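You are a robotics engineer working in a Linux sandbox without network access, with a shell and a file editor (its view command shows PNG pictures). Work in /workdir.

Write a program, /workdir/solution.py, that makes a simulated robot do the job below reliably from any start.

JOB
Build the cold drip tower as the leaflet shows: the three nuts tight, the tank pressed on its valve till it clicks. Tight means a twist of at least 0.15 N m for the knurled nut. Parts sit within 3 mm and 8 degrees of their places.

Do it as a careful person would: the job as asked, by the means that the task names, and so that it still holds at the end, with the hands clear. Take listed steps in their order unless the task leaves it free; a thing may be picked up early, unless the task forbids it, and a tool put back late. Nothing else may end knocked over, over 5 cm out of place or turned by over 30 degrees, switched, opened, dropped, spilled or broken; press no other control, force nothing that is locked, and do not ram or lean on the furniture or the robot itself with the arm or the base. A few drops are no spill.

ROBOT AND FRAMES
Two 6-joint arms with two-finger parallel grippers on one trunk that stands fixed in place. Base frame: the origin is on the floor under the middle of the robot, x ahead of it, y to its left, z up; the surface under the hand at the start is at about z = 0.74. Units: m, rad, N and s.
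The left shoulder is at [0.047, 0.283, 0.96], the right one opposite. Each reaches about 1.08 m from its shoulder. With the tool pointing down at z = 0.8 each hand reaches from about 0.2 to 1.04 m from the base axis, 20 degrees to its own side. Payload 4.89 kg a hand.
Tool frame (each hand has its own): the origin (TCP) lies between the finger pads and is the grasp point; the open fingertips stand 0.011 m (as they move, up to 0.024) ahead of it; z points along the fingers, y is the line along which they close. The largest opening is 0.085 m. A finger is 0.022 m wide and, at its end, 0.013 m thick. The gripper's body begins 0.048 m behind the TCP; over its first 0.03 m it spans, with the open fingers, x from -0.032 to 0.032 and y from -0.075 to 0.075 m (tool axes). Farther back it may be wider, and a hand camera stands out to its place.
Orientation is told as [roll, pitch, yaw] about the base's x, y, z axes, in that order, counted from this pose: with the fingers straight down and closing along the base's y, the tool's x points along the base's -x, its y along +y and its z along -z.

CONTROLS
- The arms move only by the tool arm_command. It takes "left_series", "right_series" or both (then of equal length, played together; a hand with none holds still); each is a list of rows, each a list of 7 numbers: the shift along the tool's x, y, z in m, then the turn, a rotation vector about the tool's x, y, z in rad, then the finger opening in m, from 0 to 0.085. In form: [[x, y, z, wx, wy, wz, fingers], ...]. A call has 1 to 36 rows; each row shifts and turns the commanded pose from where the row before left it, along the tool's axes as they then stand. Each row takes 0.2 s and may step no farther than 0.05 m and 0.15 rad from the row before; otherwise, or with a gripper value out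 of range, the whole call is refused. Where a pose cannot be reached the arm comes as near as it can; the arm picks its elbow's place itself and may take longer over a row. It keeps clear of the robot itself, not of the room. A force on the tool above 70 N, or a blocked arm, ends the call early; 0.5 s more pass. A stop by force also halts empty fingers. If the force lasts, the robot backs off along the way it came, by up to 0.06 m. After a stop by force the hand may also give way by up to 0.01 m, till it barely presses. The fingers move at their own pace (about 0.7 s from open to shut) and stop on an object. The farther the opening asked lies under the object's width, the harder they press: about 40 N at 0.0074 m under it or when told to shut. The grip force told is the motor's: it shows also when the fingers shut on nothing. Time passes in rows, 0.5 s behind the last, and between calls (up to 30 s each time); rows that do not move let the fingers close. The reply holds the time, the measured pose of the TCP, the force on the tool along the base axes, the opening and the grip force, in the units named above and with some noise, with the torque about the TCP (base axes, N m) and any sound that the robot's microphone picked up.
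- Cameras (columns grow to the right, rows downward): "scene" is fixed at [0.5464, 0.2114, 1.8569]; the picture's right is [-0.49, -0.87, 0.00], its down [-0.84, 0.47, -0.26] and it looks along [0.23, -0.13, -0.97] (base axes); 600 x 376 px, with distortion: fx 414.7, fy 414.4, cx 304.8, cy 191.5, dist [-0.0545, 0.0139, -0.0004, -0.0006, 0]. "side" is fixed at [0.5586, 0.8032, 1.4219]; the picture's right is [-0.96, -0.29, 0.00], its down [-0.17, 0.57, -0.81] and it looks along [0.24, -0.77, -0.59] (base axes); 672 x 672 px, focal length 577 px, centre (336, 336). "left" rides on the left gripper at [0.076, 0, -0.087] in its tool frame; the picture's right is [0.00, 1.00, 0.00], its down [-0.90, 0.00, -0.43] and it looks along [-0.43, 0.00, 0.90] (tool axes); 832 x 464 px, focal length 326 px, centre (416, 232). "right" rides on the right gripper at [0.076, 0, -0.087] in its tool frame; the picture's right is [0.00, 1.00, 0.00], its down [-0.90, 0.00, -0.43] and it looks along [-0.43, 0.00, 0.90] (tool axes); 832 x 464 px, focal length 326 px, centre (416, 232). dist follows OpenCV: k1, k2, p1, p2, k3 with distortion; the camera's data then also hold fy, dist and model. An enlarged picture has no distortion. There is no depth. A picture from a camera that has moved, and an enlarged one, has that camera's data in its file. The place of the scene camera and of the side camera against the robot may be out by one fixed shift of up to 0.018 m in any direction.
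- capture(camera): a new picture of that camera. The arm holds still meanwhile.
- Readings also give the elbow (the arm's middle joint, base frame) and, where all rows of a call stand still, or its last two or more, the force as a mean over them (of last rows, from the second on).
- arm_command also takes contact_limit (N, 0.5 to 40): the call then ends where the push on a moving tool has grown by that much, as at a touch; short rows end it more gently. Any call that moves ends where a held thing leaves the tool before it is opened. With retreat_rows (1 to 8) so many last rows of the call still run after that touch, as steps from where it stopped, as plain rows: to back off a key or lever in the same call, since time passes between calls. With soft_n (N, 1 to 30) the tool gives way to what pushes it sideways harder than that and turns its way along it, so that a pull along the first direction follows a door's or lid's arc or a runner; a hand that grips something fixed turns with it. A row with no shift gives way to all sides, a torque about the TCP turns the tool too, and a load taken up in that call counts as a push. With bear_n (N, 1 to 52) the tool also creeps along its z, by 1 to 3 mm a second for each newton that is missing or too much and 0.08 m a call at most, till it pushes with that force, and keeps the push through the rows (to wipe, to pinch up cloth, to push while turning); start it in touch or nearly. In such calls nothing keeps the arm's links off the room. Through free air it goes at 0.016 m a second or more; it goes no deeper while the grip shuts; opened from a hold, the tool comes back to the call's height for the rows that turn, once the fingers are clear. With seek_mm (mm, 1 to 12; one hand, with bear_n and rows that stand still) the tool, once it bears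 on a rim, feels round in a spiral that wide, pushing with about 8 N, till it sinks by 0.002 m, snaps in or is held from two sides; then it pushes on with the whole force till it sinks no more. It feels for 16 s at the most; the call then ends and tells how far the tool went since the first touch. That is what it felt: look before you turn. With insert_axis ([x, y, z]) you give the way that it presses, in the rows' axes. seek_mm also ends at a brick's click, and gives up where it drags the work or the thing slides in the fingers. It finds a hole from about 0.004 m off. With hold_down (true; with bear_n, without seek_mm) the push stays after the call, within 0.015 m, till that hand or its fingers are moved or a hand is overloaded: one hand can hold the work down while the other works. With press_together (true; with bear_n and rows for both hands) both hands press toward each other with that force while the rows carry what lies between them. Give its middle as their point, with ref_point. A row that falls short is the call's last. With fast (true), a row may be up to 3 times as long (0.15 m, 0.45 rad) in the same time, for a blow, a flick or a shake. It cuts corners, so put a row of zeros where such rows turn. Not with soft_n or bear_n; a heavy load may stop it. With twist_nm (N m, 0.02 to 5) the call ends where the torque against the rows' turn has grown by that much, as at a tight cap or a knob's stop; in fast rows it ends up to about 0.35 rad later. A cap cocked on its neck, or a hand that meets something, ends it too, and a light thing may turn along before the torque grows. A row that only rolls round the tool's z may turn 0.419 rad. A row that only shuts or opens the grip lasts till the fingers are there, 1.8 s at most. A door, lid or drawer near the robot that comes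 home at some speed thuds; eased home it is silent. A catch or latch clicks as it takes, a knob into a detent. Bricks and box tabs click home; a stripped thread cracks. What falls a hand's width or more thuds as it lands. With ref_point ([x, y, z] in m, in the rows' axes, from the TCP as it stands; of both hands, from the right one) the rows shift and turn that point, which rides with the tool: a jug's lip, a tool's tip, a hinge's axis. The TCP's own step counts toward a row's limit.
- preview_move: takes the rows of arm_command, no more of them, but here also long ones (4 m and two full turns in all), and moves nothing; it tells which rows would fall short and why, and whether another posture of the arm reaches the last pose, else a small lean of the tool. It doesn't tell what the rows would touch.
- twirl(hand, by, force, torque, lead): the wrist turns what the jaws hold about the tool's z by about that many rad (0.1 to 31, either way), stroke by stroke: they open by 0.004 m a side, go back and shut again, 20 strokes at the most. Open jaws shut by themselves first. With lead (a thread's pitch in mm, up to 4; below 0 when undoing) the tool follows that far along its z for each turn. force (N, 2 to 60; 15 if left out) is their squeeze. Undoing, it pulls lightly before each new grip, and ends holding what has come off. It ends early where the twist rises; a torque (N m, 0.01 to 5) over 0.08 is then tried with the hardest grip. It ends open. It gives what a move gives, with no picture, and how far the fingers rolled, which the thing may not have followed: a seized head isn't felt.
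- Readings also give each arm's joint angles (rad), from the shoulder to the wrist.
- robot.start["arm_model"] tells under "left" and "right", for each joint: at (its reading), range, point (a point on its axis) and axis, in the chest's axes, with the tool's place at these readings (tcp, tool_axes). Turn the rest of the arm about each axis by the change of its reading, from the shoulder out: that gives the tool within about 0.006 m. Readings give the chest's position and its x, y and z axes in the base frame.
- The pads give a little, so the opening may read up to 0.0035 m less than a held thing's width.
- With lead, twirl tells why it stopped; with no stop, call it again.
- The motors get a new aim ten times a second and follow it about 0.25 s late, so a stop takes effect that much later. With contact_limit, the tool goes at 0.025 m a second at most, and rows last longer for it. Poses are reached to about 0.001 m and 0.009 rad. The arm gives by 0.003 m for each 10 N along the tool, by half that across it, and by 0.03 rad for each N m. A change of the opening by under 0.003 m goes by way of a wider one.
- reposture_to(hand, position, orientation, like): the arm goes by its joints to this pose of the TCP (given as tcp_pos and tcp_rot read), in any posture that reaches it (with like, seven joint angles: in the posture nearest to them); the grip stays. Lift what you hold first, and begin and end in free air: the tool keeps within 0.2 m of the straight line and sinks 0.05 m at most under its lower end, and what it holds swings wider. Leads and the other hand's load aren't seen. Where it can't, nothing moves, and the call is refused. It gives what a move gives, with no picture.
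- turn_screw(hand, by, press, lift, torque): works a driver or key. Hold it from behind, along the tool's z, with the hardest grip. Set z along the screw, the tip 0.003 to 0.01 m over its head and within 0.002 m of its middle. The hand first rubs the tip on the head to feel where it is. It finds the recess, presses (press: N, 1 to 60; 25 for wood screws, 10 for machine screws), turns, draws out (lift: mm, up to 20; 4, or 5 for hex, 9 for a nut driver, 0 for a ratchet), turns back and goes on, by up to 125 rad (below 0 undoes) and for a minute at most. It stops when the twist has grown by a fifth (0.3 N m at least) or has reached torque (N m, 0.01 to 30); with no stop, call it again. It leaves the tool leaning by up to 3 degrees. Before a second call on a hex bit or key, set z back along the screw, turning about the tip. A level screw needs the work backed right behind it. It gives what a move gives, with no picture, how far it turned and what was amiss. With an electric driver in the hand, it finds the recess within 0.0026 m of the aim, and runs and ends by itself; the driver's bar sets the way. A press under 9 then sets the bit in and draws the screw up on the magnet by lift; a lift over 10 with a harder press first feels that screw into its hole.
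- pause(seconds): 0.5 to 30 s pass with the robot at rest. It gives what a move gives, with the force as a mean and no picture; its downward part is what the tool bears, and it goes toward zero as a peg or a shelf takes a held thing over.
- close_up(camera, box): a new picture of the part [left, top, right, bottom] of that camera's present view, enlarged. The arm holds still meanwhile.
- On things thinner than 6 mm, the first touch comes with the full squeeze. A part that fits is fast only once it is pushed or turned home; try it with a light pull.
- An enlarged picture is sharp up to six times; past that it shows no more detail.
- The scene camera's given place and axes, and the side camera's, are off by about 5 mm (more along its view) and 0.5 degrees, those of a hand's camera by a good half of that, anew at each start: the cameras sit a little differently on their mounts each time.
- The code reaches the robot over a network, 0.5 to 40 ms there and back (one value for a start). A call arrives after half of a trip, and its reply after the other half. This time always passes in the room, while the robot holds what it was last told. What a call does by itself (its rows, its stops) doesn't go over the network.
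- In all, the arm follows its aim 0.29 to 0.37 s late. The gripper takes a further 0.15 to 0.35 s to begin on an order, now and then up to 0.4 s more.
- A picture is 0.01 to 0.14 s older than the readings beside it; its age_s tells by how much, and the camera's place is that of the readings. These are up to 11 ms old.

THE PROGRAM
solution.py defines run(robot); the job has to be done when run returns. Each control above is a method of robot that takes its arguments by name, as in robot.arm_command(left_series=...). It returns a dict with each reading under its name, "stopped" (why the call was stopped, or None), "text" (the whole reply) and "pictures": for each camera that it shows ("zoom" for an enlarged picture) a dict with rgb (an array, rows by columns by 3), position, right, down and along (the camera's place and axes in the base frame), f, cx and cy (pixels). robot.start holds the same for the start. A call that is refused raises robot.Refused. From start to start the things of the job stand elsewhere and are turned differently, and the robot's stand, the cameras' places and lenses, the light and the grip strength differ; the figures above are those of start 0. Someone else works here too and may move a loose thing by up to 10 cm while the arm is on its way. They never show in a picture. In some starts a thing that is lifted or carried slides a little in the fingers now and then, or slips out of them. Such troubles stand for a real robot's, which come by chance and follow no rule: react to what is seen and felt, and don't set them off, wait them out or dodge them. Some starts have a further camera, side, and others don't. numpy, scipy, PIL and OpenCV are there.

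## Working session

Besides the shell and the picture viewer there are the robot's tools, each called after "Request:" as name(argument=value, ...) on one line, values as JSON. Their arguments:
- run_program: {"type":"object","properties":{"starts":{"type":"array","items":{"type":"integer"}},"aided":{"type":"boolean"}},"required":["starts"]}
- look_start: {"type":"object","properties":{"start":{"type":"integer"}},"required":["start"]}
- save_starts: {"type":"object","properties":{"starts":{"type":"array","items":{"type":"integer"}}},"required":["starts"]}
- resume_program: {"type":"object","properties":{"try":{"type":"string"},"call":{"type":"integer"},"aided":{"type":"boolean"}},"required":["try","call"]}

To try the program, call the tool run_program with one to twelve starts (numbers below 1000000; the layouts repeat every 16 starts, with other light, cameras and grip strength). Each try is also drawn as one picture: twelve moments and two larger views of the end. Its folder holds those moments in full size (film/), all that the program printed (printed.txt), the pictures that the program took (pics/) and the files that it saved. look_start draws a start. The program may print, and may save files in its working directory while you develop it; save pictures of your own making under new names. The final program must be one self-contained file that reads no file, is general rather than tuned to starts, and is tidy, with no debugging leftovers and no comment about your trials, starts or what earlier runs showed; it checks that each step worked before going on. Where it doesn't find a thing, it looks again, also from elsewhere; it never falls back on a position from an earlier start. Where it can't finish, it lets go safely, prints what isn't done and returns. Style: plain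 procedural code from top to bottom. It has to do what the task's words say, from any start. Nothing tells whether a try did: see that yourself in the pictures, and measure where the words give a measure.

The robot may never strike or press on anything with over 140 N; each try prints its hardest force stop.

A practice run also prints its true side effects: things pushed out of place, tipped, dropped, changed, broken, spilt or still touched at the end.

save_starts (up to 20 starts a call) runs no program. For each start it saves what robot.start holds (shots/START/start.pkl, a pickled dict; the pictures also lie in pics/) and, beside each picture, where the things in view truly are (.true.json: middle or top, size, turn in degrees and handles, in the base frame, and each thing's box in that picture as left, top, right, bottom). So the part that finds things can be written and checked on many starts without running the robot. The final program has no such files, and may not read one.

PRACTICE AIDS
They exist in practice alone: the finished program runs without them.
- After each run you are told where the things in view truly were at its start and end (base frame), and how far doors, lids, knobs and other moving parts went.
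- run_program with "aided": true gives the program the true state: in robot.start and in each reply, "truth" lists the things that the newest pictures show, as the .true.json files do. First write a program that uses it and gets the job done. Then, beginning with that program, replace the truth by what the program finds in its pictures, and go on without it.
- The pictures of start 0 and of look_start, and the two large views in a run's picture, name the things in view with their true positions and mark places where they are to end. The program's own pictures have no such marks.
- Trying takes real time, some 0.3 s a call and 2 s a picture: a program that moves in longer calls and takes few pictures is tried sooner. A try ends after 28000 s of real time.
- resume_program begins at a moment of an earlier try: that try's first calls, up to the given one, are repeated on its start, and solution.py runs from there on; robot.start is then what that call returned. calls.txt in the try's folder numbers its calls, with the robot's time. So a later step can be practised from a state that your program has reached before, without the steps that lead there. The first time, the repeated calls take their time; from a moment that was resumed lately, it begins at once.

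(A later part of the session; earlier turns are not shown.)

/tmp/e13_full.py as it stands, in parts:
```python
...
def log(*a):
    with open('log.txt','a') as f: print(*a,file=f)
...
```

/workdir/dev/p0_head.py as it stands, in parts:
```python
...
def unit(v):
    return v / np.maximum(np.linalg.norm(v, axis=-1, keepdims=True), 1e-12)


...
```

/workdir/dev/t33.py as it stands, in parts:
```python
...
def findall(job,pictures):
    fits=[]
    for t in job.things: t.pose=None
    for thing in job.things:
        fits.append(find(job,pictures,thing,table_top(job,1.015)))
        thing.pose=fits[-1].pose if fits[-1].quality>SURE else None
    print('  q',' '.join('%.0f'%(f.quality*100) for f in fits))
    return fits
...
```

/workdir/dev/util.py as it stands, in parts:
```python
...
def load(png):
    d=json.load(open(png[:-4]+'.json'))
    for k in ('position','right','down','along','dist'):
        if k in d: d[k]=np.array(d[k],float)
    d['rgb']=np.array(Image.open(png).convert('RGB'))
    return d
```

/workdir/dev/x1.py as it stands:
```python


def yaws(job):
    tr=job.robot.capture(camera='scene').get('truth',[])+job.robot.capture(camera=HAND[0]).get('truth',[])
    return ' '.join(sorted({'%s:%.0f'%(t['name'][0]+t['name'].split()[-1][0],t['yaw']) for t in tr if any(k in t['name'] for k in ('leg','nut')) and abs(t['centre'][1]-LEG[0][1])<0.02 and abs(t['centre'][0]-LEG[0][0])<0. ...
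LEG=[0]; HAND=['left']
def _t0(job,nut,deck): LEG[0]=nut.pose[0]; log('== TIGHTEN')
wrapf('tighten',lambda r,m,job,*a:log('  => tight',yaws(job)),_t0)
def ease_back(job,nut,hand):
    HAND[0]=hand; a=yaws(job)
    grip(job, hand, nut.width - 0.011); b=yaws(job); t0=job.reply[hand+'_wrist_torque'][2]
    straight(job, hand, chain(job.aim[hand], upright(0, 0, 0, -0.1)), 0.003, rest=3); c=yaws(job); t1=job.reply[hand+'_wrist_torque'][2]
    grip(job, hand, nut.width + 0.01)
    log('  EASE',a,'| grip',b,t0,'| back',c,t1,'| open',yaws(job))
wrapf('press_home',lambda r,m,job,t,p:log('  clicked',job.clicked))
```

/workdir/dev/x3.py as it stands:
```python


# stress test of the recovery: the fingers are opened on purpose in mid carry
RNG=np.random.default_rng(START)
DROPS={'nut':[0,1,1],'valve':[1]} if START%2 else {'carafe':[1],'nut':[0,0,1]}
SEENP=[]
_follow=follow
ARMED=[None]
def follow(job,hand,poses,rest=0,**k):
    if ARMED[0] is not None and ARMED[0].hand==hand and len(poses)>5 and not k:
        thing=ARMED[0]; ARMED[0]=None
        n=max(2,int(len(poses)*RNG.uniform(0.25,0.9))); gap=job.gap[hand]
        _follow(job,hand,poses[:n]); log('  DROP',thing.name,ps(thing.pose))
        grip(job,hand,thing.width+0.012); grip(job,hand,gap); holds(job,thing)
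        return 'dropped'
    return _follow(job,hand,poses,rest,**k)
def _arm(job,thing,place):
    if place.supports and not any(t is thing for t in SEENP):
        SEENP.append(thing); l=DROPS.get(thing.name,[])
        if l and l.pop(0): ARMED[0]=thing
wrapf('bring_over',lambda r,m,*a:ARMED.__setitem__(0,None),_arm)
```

View /workdir/pics/m1.png

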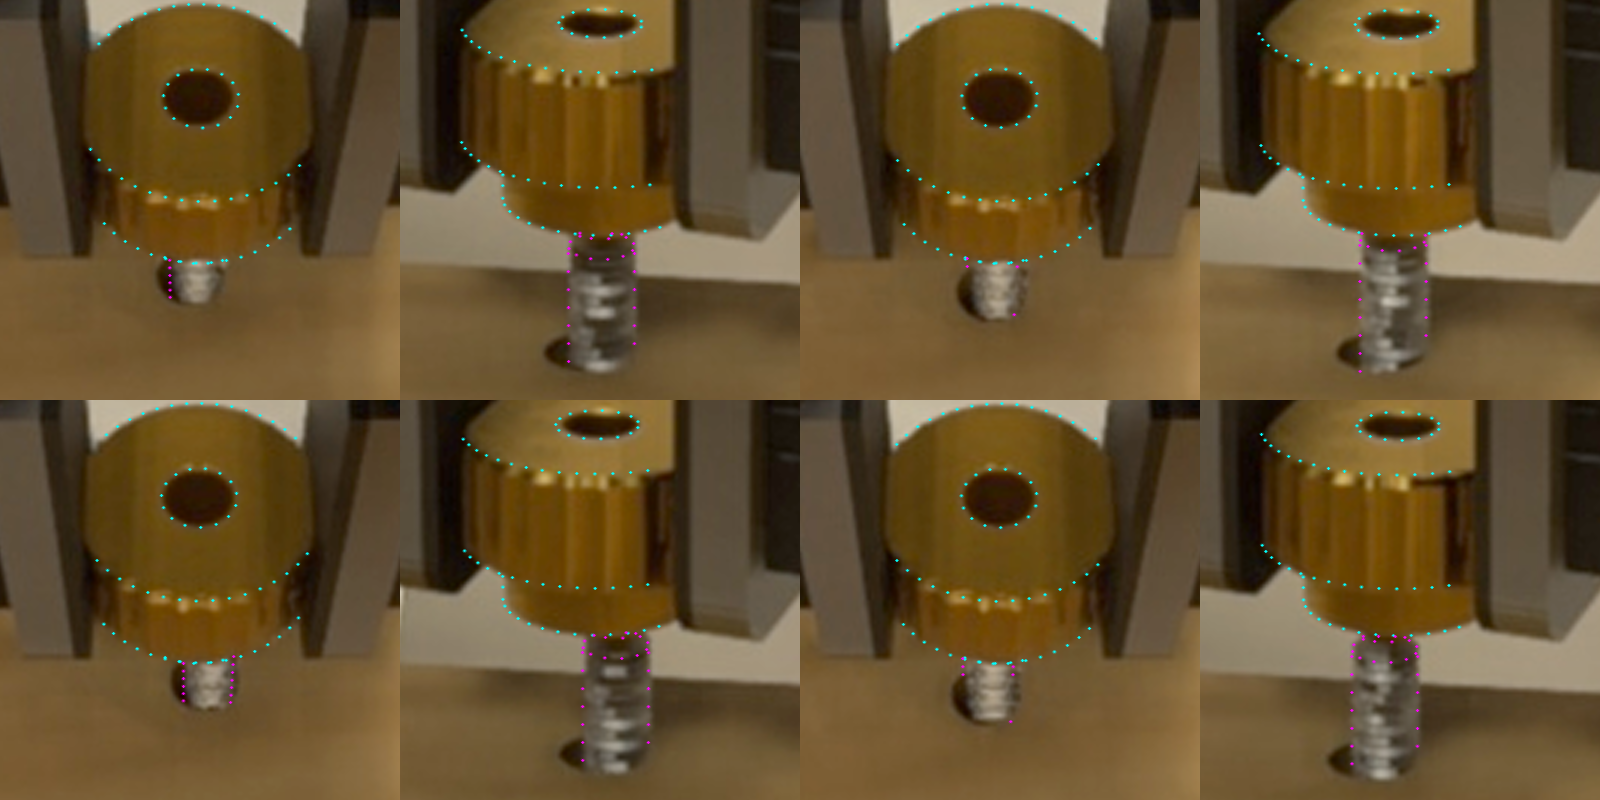

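```bash
cd /workdir/dev; cat > t36.py <<'E'
from tools import *
import re,collections
rows=collections.defaultdict(list)
for d in sorted(sum([glob.glob('/workdir/runs/%s_*'%n) for n in sys.argv[1:]],[])):
    run=os.path.basename(d); L=open(d+'/log.txt').read().split('== MOVE ')[1:]
    for blk in L:
        name=blk.split(' [')[0]; ms=re.findall(r'meas(\d+)',blk); n=len(re.findall('  lower',blk))
        if len(ms)<2 or not n: continue
        r=pickle.load(open(f'{d}/rec{int(ms[1]):03d}.pkl','rb'))
        p=r['things'][r['index']][1][0]
        if len(r['pics'])<2: 
            if p[2]>0.77: rows[name].append((0,n,run))
            continue
        a,b=[unit((q['camera'][0]-p)*[1,1,0]) for q in r['pics']]
        rows[name].append((np.degrees(np.arcsin(min(1,np.linalg.norm(np.cross(a,b))))),n,run))
for k,v in rows.items():
    az=np.array([x[0] for x in v]); print('%-10s n=%d az pct'%(k,len(v)),np.percentile(az,[0,10,25,50,75]).round(),'retries:',' '.join('%.0f:%d'%x[:2] for x in v if x[1]>1))
E
python3 t36.py 029 032 034 035
```

```text
carafe     n=33 az pct [53. 75. 82. 83. 85.] retries: 
dark leg   n=99 az pct [52. 53. 55. 67. 77.] retries: 
dark deck  n=33 az pct [23. 25. 62. 72. 74.] retries: 
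cup        n=33 az pct [42. 45. 48. 59. 60.] retries: 
sieve      n=33 az pct [21. 22. 25. 35. 37.] retries: 
plate      n=36 az pct [14. 21. 22. 28. 34.] retries: 21:8 21:8 23:8 22:8
pale leg   n=96 az pct [67. 69. 71. 82. 86.] retries: 69:2
pale deck  n=32 az pct [78. 80. 81. 82. 86.] retries: 
nut        n=87 az pct [ 6. 21. 24. 32. 44.] retries: 25:8 24:4 28:2 43:2 35:2 22:5 26:2 22:8 23:8
valve      n=24 az pct [19. 29. 33. 34. 35.] retries: 
tank       n=24 az pct [73. 76. 82. 83. 84.] retries: 
lid        n=24 az pct [18. 23. 35. 38. 47.] retries: 
```

```bash
cd /workdir/dev; wc -l p*.py dbg.py x1.py x3.py; cat mk.sh; cat p0_head.py p1_shapes.py
```

```text
   63 p0_head.py
  122 p1_shapes.py
  162 p2_fit.py
  266 p3_arm.py
   80 p4_look.py
  163 p4b_find.py
  150 p5_grasp.py
  161 p6_survey.py
  329 p7_handle.py
  153 p8_steps.py
   84 dbg.py
   15 x1.py
   21 x3.py
 1769 total
#!/bin/bash
cd /workdir; cat dev/p[0-8]*_*.py "$@" > solution.py; python3 -c "compile(open('solution.py').read(),'s','exec')"
"""Builds the cold drip tower in the order of its leaflet, with both arms and both hand cameras."""
from types import SimpleNamespace

import cv2
import numpy as np
from scipy import ndimage
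from scipy.spatial.distance import cdist
from scipy.spatial.transform import Rotation

MM = 0.001
EYE = np.eye(3)
UP = EYE[2]
TABLE = 0.74
SIDE = {'left': 1, 'right': -1}
OTHER = {'left': 'right', 'right': 'left'}


# ---------------------------------------------------------------- poses: (position, rotation matrix)

def turn(vector):
    return Rotation.from_rotvec(vector).as_matrix()


def turn_of(matrix):
    return Rotation.from_matrix(matrix).as_rotvec()


def unit(v):
    return v / np.maximum(np.linalg.norm(v, axis=-1, keepdims=True), 1e-12)


def upright(x, y, z, yaw=0.0):
    return np.array([x, y, z], float), turn(UP * yaw)


def chain(a, b):
    return a[0] + a[1] @ b[0], a[1] @ b[1]


def inverse(a):
    return -a[1].T @ a[0], a[1].T


def shifted(pose, by):
    return pose[0] + by, pose[1]


def placed(pose, points):
    return np.asarray(points) @ pose[1].T + pose[0]


def yaw_of(pose):
    return np.arctan2(pose[1][1, 0], pose[1][0, 0])


def lean_of(pose):
    return np.arccos(np.clip(pose[1][2, 2], -1, 1))


def wrap(angle, period=2 * np.pi):
    return (angle + period / 2) % period - period / 2


# ---------------------------------------------------------------- the parts, as stacks of prisms (sizes in mm)

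SOLID, HOLE = 0, 1


def slab(half_x, half_y, corner, z0, z1, at=(0, 0), kind=SOLID):
    return (kind,) + tuple(v * MM for v in (at[0], at[1], half_x, half_y, corner, z0, z1))


def disc(radius, z0, z1, at=(0, 0), kind=SOLID):
    return slab(radius, radius, radius, z0, z1, at, kind)


POSTS = [(0, 56.1), (-52.2, -20), (52.2, -20)]
SHAPES = {
    'base': [slab(75, 67.5, 14, 2, 20, (0, 15.5)), disc(35.1, 20, 26.2), disc(30.9, 20, 26.2, kind=HOLE)]
    + [slab(4.9, 4.9, 0.3, 20, 32.6, at) for at in POSTS] + [slab(3.5, 3.5, 0.3, 34, 34, at) for at in POSTS],
    'carafe': [disc(29, 1.2, 76), disc(29.1, 52, 68), disc(26, 4, 76, kind=HOLE)],
    'dark leg': [disc(10, 0, 100), slab(5, 5, 0.3, 100, 122.6), slab(3.7, 3.7, 0.3, 124, 124)],
    'dark deck': [slab(69, 56, 11, 0, 10, (0, 17.1)), disc(23.55, 0, 10, kind=HOLE)]
    + [slab(5.5, 5.5, 0.2, 0, 10, at, HOLE) for at in POSTS],
    'cup': [disc(22.9, 0.5, 66), disc(28, 24.3, 29.3), disc(20.2, 4, 66, kind=HOLE)],
    'sieve': [disc(18.8, 0, 3.1), disc(2, 3.1, 41.7), disc(6, 41.7, 53.5)],
    'plate': [disc(18.8, 0, 5.6), disc(24.6, 5.6, 8.4), disc(6.9, 8.4, 22.2)],
    'pale leg': [disc(10, 0, 85), disc(2.9, 85, 105.5), disc(2, 107, 107)],
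    'pale deck': [slab(69, 56, 11, 0, 10, (0, 17.1)), disc(8.3, 0, 10, kind=HOLE)]
    + [disc(3.8, 0, 10, at, HOLE) for at in POSTS],
    'nut': [disc(8.3, 0, 5.8), disc(12, 5.8, 16), disc(3.6, 16, 16, kind=HOLE)],
    'valve': [disc(2, 0, 0), disc(7.7, 5, 20.4), disc(15.9, 20.4, 31.8), disc(6.9, 31.8, 41.4)],
    'tank': [disc(19, 0, 14), disc(29, 14, 78.5), disc(26, 17, 78.5, kind=HOLE)],
    'lid': [disc(24, 0, 5.8), disc(29.7, 5.8, 8.7), disc(6.9, 8.7, 22.5)],
}
FLOORS = ('base', 'dark deck', 'pale deck')
ANGULAR = FLOORS + ('dark leg',)


def prism_distance(prism, points):
    """Signed distance from points to one prism, in the frame of its part."""
    _, x, y, half_x, half_y, corner, z0, z1 = prism
    dx = np.abs(points[..., 0] - x) - (half_x - corner)
    dy = np.abs(points[..., 1] - y) - (half_y - corner)
    side = np.hypot(np.maximum(dx, 0), np.maximum(dy, 0)) + np.minimum(np.maximum(dx, dy), 0) - corner
    end = np.maximum(z0 - points[..., 2], points[..., 2] - z1)
    return np.hypot(np.maximum(side, 0), np.maximum(end, 0)) + np.minimum(np.maximum(side, end), 0)


def perimeter(prism):
    _, x, y, half_x, half_y, corner, _, _ = prism
    angle = (np.arange(97) + 0.5) * np.pi / 48
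    way = np.stack([np.cos(angle), np.sin(angle)], 1)
    return np.sign(way) * [half_x - corner, half_y - corner] + corner * way + [x, y]


def outline(prism):
    """Evenly spaced points round a prism, and the tangents there."""
    line = perimeter(prism)
    along = np.concatenate([[0], np.cumsum(np.linalg.norm(np.diff(line, axis=0), axis=1))])
    count = int(along[-1] / np.clip(along[-1] / 60, 1.5 * MM, 4 * MM))
    at = (np.arange(count) + 0.5) * along[-1] / count
    ahead, behind = (np.stack([np.interp(at + step, along, line[:, k]) for k in (0, 1)], 1) for step in (0.3 * MM, -0.3 * MM))
    return (ahead + behind) / 2, unit(ahead - behind)


def model_edges(shape, eye):
    """Points and tangents on the rims of a shape and on its side outlines as seen from the eye."""
    points, tangents = [], []
    for prism in shape:
        kind, x, y, _, _, _, z0, z1 = prism
        rim, way = outline(prism)
        for z in {z0, z1}:
            points.append(np.column_stack([rim, np.full(len(rim), z)]))
            tangents.append(np.column_stack([way, np.zeros(len(rim))]))
        if kind != HOLE and z1 - z0 > 3 * MM and prism_distance(prism, np.array([eye[0], eye[1], z0 + MM])) > 5 * MM:
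            line = perimeter(prism)
            bearing = wrap(np.arctan2(line[:, 1] - eye[1], line[:, 0] - eye[0]) - np.arctan2(y - eye[1], x - eye[0]))
            heights = np.arange(z0 + MM, z1 - 0.5 * MM, np.clip((z1 - z0) / 12, MM, 3 * MM))
            for corner in line[[bearing.argmin(), bearing.argmax()]]:
                points.append(np.column_stack([np.tile(corner, (len(heights), 1)), heights]))
                tangents.append(np.tile(UP, (len(heights), 1)))
    return np.vstack(points), np.vstack(tangents)


def bounds(shape):
    """A box round a shape."""
    return (SOLID, 0, 0, max(abs(p[1]) + p[3] for p in shape), max(abs(p[2]) + p[4] for p in shape), 0,
            min(p[6] for p in shape), max(p[7] for p in shape))


def middle_of(thing):
    return UP * bounds(thing.shape)[7] / 2


def resting(thing, lean, yaw):
    """The pose of a part that rests with this lean on a floor through the origin."""
    height = max(prism[3] * np.sin(lean) - z * np.cos(lean) for prism in thing.shape for z in prism[6:])
    return UP * height, turn(UP * yaw) @ turn([0, lean, 0])


def box_crossing(prism, points, rays):
    """At what shares of their lengths the rays from the points enter and leave the box round a prism."""
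    _, x, y, half_x, half_y, _, z0, z1 = prism
    ends = (np.array([[[x - half_x, y - half_y, z0]], [[x + half_x, y + half_y, z1]]]) - points) / (rays + 1e-12)
    return np.maximum(ends.min(0).max(1), 0.003), np.minimum(ends.max(0).min(1), 1)


def hidden(points, eye, shape, pose):
    """Which of the points the shape hides from the eye."""
    points, eye = placed(inverse(pose), points), placed(inverse(pose), eye)
    rays, result = eye - points, np.zeros(len(points), bool)
    if np.less(*box_crossing(bounds(shape), points, rays)).any():
        for k, prism in enumerate(shape):
            enter, leave = box_crossing(prism, points, rays)
            through = (enter < leave) & ~result
            if prism[0] == SOLID and through.any():
                samples = points[through, None] + rays[through, None] * np.linspace(enter[through], leave[through], 12).T[..., None]
                inside = prism_distance(prism, samples) < -0.1 * MM
                for hole in shape[k:]:
                    if hole[0] == HOLE:
                        inside &= prism_distance(hole, samples) > 0.1 * MM
                result[through] = inside.any(1)
    return result
```

```bash
cd /workdir/dev; cat p7_handle.py
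```

```text
# ---------------------------------------------------------------- places, and measuring a part against its place

def place_on(supports, height, depth, force, turns=24, at=(0, 0), tilt=1.0, short=3, fall=0):
    """A place on one part or on three legs.

    In mm: its height over them, the length of the joint, how far short the part may stop, and how far it must be
    left to slide by itself. force is the push allowed, turns the number of turns in which the part fits.
    """
    return SimpleNamespace(supports=supports, seat=np.array([*at, height]) * MM, depth=depth * MM, short=(short + fall) * MM,
                           fall=fall * MM, force=force, turns=turns, tilt=tilt)


def place_at(pose, turns, tilt=1.0):
    """A place on the table or on a tray."""
    return SimpleNamespace(supports=[], pose=pose, depth=0.0, short=0.015, fall=0.0, force=6, turns=turns, tilt=tilt)


def seat_of(place):
    """The pose that a part has in its place, as the supports now stand."""
    points = np.array([placed(support.pose, place.seat) for support in place.supports])
    if len(points) == 3:
        posts = np.column_stack([POSTS, np.zeros(3)]) * MM
        own, seen = posts - posts.mean(0), points - points.mean(0)
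        yaw = np.arctan2(np.cross(own, seen)[:, 2].sum(), (own * seen).sum())
        return upright(*(points.mean(0) - turn(UP * yaw) @ posts.mean(0)), yaw)
    return upright(*points[0], yaw_of(place.supports[0].pose)) if len(points) else place.pose


def off_seat(thing, place):
    return chain(inverse(seat_of(place)), thing.pose)


def target_for(thing, place):
    """The part's pose in its place, in the fitting turn that is nearest to its present one."""
    spin = yaw_of(off_seat(thing, place))
    return chain(seat_of(place), upright(0, 0, 0, spin - wrap(spin, 2 * np.pi / place.turns) * (place.turns < 24)))


def sits(thing, place):
    off = off_seat(thing, place)
    return (np.abs(off[0]) < ([0.005, 0.005, 0.0035] if place.supports else 0.008)).all() and lean_of(off) < 0.08


def fit_held(job, pictures, thing):
    """Fits a part in the fingers, where it may have slid or swung round the line of the grip."""
    centre, axes = tool_pose(job, thing.hand)
    spread = [2.5 * MM, 0.7 * MM, 3 * MM, 0.02, 0.08, 0.03]
    found = fit(pictures, thing.shape, thing.pose, spread, blockers_of(job, [thing]), axes, centre)
    for swing in (-0.25, 0.25, -0.5, 0.5, 0):
        if found.quality < SEEN:
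            pose = chain((centre, axes @ turn([0, swing, 0])), thing.grasp)
            other = fit(pictures, thing.shape, pose, np.array(spread) * 1.5, blockers_of(job, [thing]), axes, centre)
            found = other if other.quality > found.quality else found
    return found


def mark_apart(job, pictures, thing, found, shift):
    """Lets each picture find the edges of a fitted part for itself, as two views never quite agree."""
    if len(pictures) > 1:
        fits = [fit([picture], thing.shape, found.pose, [shift] * 3 + [0] * 3, blockers_of(job, [thing])) for picture in pictures]
        found.marks = [mark for one in fits for mark in one.marks]


def correct(job, thing, pose, with_tower):
    """Gives a part a new pose; the poses of the whole tower may go along with it."""
    spin = turn(turn_of(pose[1] @ thing.pose[1].T))
    change = pose[0] - spin @ thing.pose[0], spin
    for other in job.things:
        if other is thing or with_tower and other.built:
            other.pose = chain(change, other.pose)


def measure(job, thing, place, hands):
    """Looks at a part, its supports and the tower's top floor from these hands, and corrects their poses.

    Tells whether the part was seen.
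    """
    floor = ([None] + [other for other in job.things if other.built and other.name in FLOORS])[-1]
    parts = [floor] + [support for support in place.supports if support is not floor] if place.supports else []
    points = np.vstack([points_of(other) for other in [thing] + parts])
    pictures = [look(job, hand, points[points[:, 2] > thing.pose[0][2] - 0.06]) for hand in hands]
    own = fit_held(job, pictures, thing) if thing.hand else refit(job, pictures, thing, thing.pose, 1.5 * MM, 0.03, 0.02)
    if own.quality < SEEN:
        return False
    thing.pose, pairs = own.pose, [(thing, own)]
    mark_apart(job, pictures, thing, own, 1.2 * MM)
    for other in parts:
        found = refit(job, pictures, other, other.pose, (1.5 if other is floor else 0.7) * MM, 0.003, 0.02)
        if found.quality < PLAIN:
            wider = refit(job, pictures, other, other.pose, 2 * MM, 0.003, 0.02)
            found = wider if wider.quality > found.quality + 0.1 else found
        if found.quality > SEEN:
            correct(job, other, found.pose, other is floor)
            if other is not floor:
                mark_apart(job, pictures, other, found, 0.7 * MM)
            pairs.append((other, found))
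    spreads = [[MM, MM, MM, 0.02, 0.02, 0.02]] + [[MM, MM, MM, 0.003, 0.003, 0.02]] * (len(pairs) - 1)
    adjust([found for _, found in pairs], spreads, MOUNT_SPREAD / 8)
    for other, found in pairs:
        correct(job, other, found.pose, other is floor)
    if thing.hand:
        thing.grasp = chain(inverse(tool_pose(job, thing.hand)), thing.pose)
    return True


# ---------------------------------------------------------------- picking up and putting in

def holds(job, thing):
    """Tells whether the part is still between the fingers; if it isn't, it counts as loose again."""
    if thing.hand and job.reply[thing.hand + '_finger_gap'] < thing.width - 0.007:
        thing.hand = None
    return thing.hand is not None


def hover_over(job, thing, hand, option):
    """Brings the open hand over a part and looks at it from there. Tells whether it is where it was thought to be."""
    stand_back(job, OTHER[hand])
    job.gap[hand] = option.opening
    if not travel(job, hand, shifted(chain(thing.pose, option.pose), UP * hover_height(thing))):
        stand_back(job, hand)
        thing.barred.append(chain(thing.pose, option.pose))
        return False
    pictures = [look(job, hand, points_of(thing), 0.012)]
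    level = upright(*thing.pose[0], yaw_of(thing.pose)) if lean_of(thing.pose) < 0.15 else thing.pose
    near = refit(job, pictures, thing, level, 1.8 * MM, 0.005, 0.03)
    far = refit(job, pictures, thing, thing.pose, 4 * MM, 0.12, 0.1)
    found = far if far.quality > near.quality + 0.05 else near
    if found.quality < SEEN:
        look_again(job, thing)
        return False
    ray, sunk = placed(found.pose, middle_of(thing)) - pictures[0]['camera'][0], thing.pose[0][2] - found.pose[0][2]
    thing.pose = shifted(found.pose, ray * sunk / ray[2] * (abs(sunk) < 3.5 * MM))  # one view says little about depth
    return True


def pick_up(job, thing, hand, option):
    """Takes the part that the hand hovers over. Tells whether it has it."""
    rest, goal, rise = thing.pose, chain(thing.pose, option.pose), UP * hover_height(thing)
    straight(job, hand, shifted(goal, rise), rest=1)
    if not straight(job, hand, shifted(goal, 0.007 * UP), 0.005, rest=1, contact_limit=4):
        settle(job, hand, shifted(goal, 0.007 * UP))
        straight(job, hand, shifted(job.aim[hand], -0.007 * UP), 0.002, contact_limit=3)
    if tool_pose(job, hand)[0][2] > goal[0][2] + 0.003:
        thing.barred.append(goal)
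    elif abs(grip(job, hand, option.width - 0.011) + 0.002 - option.width) < 0.0045:
        thing.hand, thing.width, thing.grasp = hand, option.width, chain(inverse(tool_pose(job, hand)), rest)
        thing.grasp[0][1] = inverse(option.pose)[0][1]
        straight(job, hand, shifted(job.aim[hand], 0.035 * UP), 0.005, rest=2)
        if holds(job, thing):
            return True
        thing.pose = rest
    grip(job, hand, option.opening)
    straight(job, hand, shifted(goal, rise), 0.008)
    return False


def let_go(job, thing, hand):
    """Opens the fingers and lifts them clear."""
    thing.hand = None
    grip(job, hand, thing.width + (0.005 if thing.name == 'pale deck' else 0.009))
    straight(job, hand, shifted(job.aim[hand], UP * hover_height(thing)), 0.008, rest=1)


def second_view(job, hand, goal, rise, joint):
    """Brings the other hand's camera to look at a joint from the side, clear of the hand's way down to its goal.

    Returns the hands whose cameras see the joint.
    """
    own = unit((chain(goal, CAMERA)[0] - joint) * [1, 1, 0])
    lifts = postures_of(hand, [shifted(goal, UP * rise * k) for k in (0, 0.5, 1)])
    centres, radii, _ = body_balls(hand, lifts, hand_balls(job.gap[hand] + 0.02))
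    there = watch(job, OTHER[hand], joint, (12, 22), (0.28, 0.34), lambda way: np.linalg.norm(np.cross(way, own), axis=1),
                  other=(centres.reshape(-1, 3), np.tile(radii, 3)))
    return [hand, OTHER[hand]] if there else [hand]


def bring_over(job, thing, place):
    """Carries a part to just over its place and measures it there. Returns the hands whose cameras see it, or None."""
    hand = thing.hand
    for attempt in range(3):
        place.pose = seat_of(place)
        cost, pose = best_placing(job, hand, thing, inverse(thing.grasp), thing.width, place)
        goal, hands = chain(pose, inverse(thing.grasp)), [hand]
        stand_back(job, OTHER[hand])
        if cost == np.inf or not travel(job, hand, shifted(goal, UP * (place.depth + 0.014))) or not holds(job, thing):
            return None
        if place.supports:
            hands = second_view(job, hand, goal, max(place.depth + 0.03, hover_height(thing)), pose[0] + UP * (place.depth + 0.005))
        if measure(job, thing, place, hands) and lean_of(off_seat(thing, place)) < 0.09 or attempt == 2 and not place.supports:
            return hands
    return None


def line_up(job, thing, place, aside):
    """Holds a part straight over its place, close above the first touch."""
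    goal = chain(shifted(target_for(thing, place), UP * (place.depth + 0.0025) + aside), inverse(thing.grasp))
    straight(job, thing.hand, shifted(goal, UP * max(job.aim[thing.hand][0][2] - goal[0][2], 0)), 0.005)
    straight(job, thing.hand, goal, 0.004, rest=1)
    settle(job, thing.hand, goal, thing.grasp[0])


def lower(job, thing, place):
    """Lowers a part till it bears. Returns how far over its place it stopped."""
    way = thing.pose[0][2] - seat_of(place)[0][2] - (place.fall or -0.006)
    straight(job, thing.hand, shifted(job.aim[thing.hand], -UP * way), 0.0012, rest=1, contact_limit=place.force)
    return thing.pose[0][2] - seat_of(place)[0][2]


def put_in(job, thing, place, hands):
    """Sets a held part into its place. Where it catches, it is lifted, measured anew and tried a little to one side;
    a pale leg, whose square socket can't be seen, is turned a little instead.
    """
    unwind = upright(0, 0, 0, -np.copysign(0.26, postures_of(thing.hand, [job.aim[thing.hand]])[0, 6]))
    for attempt in range(8):
        aside = np.zeros(3)
        if attempt > 1 and thing.name == 'pale leg':
            thing.grasp, thing.pose = chain(thing.grasp, unwind), chain(thing.pose, unwind)
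        elif attempt > 1:
            aside = turn(UP * 2.4 * attempt)[0] * (0.6 + 0.15 * attempt) * MM
        line_up(job, thing, place, aside)
        if not holds(job, thing):
            return False
        if place.supports and measure(job, thing, place, hands):
            line_up(job, thing, place, aside)
        if lower(job, thing, place) < place.short:
            return True
        straight(job, thing.hand, shifted(job.aim[thing.hand], UP * (place.depth + 0.006 - off_seat(thing, place)[0][2])), 0.003)
        if not holds(job, thing):
            return False
        measure(job, thing, place, hands)
    return False


def move(job, thing, place):
    """Takes a part to a place and checks that it sits there. Tells whether it does."""
    for _ in range(8):
        if not holds(job, thing):
            place.pose = seat_of(place)
            choice = choose_grasp(job, thing, place)
            if choice is None:
                return False
            if not hover_over(job, thing, *choice):
                continue
            if place.supports and sits(thing, place):
                return True
            if not pick_up(job, thing, *choice):
                continue
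        hands = bring_over(job, thing, place)
        if hands and (put_in(job, thing, place, hands) or not holds(job, thing)):
            let_go(job, thing, hands[0])
            thing.pose = target_for(thing, place)
            if lean_of(thing.pose) > 1 or (measure(job, thing, place, hands) and sits(thing, place)):
                return True
        elif holds(job, thing):
            return False
        else:
            look_again(job, thing)
    return False


# ---------------------------------------------------------------- making fast

def close_in(job, thing, tilt, higher=0.0):
    """Brings an open hand, tilted this far at most, down round a part in the tower. Returns the hand."""
    thing.pose = upright(*thing.pose[0])
    for _ in range(3):
        choice = choose_grasp(job, thing, place_at(thing.pose, 24, tilt))
        if choice:
            hand, option = choice
            goal, job.gap[hand] = shifted(chain(thing.pose, option.pose), UP * higher), option.opening
            stand_back(job, OTHER[hand])
            if travel(job, hand, shifted(goal, UP * hover_height(thing))):
                straight(job, hand, goal, 0.005, rest=1, contact_limit=4)
                settle(job, hand, goal)
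                thing.width = option.width
                return hand
            thing.barred.append(goal)
    raise RuntimeError(f'the {thing.name} is out of reach')


def sits_after(job, thing, place, hand):
    """Lifts the hand off a part in the tower, and tells whether both cameras then see the part in its place."""
    let_go(job, thing, hand)
    return measure(job, thing, place, second_view(job, hand, job.aim[hand], 0, thing.pose[0] + 0.008 * UP)) and sits(thing, place)


def twirl(job, hand):
    """Spins a nut down its thread for a while. Tells whether it has come tight."""
    take_reply(job, hand, job.robot.twirl(hand=hand, by=26, force=20, torque=0.24, lead=1.0), resync=True)
    return 'twist' in job.reply['text']


def ease_back(job, nut, hand):
    """A nut drags its leg round to the end of the play in the sockets: turns both back to the middle of that play."""
    grip(job, hand, nut.width - 0.011)
    straight(job, hand, chain(job.aim[hand], upright(0, 0, 0, -0.1)), 0.003, rest=1)
    grip(job, hand, nut.width + 0.01)


def tighten(job, nut, deck):
    """Screws a nut that sits on a leg's stud down on the deck till it is tight."""
    post = min(POSTS, key=lambda at: np.linalg.norm(placed(deck.pose, np.array([*at, 0]) * MM) - nut.pose[0]))
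    for _ in range(3):
        hand = close_in(job, nut, 0, 3.5 * MM)
        height = job.aim[hand][0][2]
        tight = any(twirl(job, hand) for _ in range(4))
        sunk = min(height - job.aim[hand][0][2], 6.5 * MM)
        if tight:
            ease_back(job, nut, hand)
            nut.pose = shifted(nut.pose, -UP * sunk)
        if (sits_after(job, nut, place_on([deck], 10.5, 0, 0, at=post), hand) or sunk > 4.5 * MM) and tight:
            return
    raise RuntimeError('a nut does not come tight')


def press_home(job, tank, place):
    """Presses the tank on the valve, harder each time, unless it has already clicked."""
    for force in (12, 20, 30):
        if 'tank' not in job.clicked:
            hand = close_in(job, tank, 1.0)
            grip(job, hand, tank.width - 0.011)
            tank.hand, tank.grasp = hand, chain(inverse(tool_pose(job, hand)), tank.pose)
            straight(job, hand, shifted(job.aim[hand], -0.014 * UP), 0.001, rest=1, contact_limit=force)
            if not sits_after(job, tank, place, hand):
                job.clicked.discard('tank')
    if 'tank' not in job.clicked:
        print('The tank was pressed down, but no click was heard.')
```

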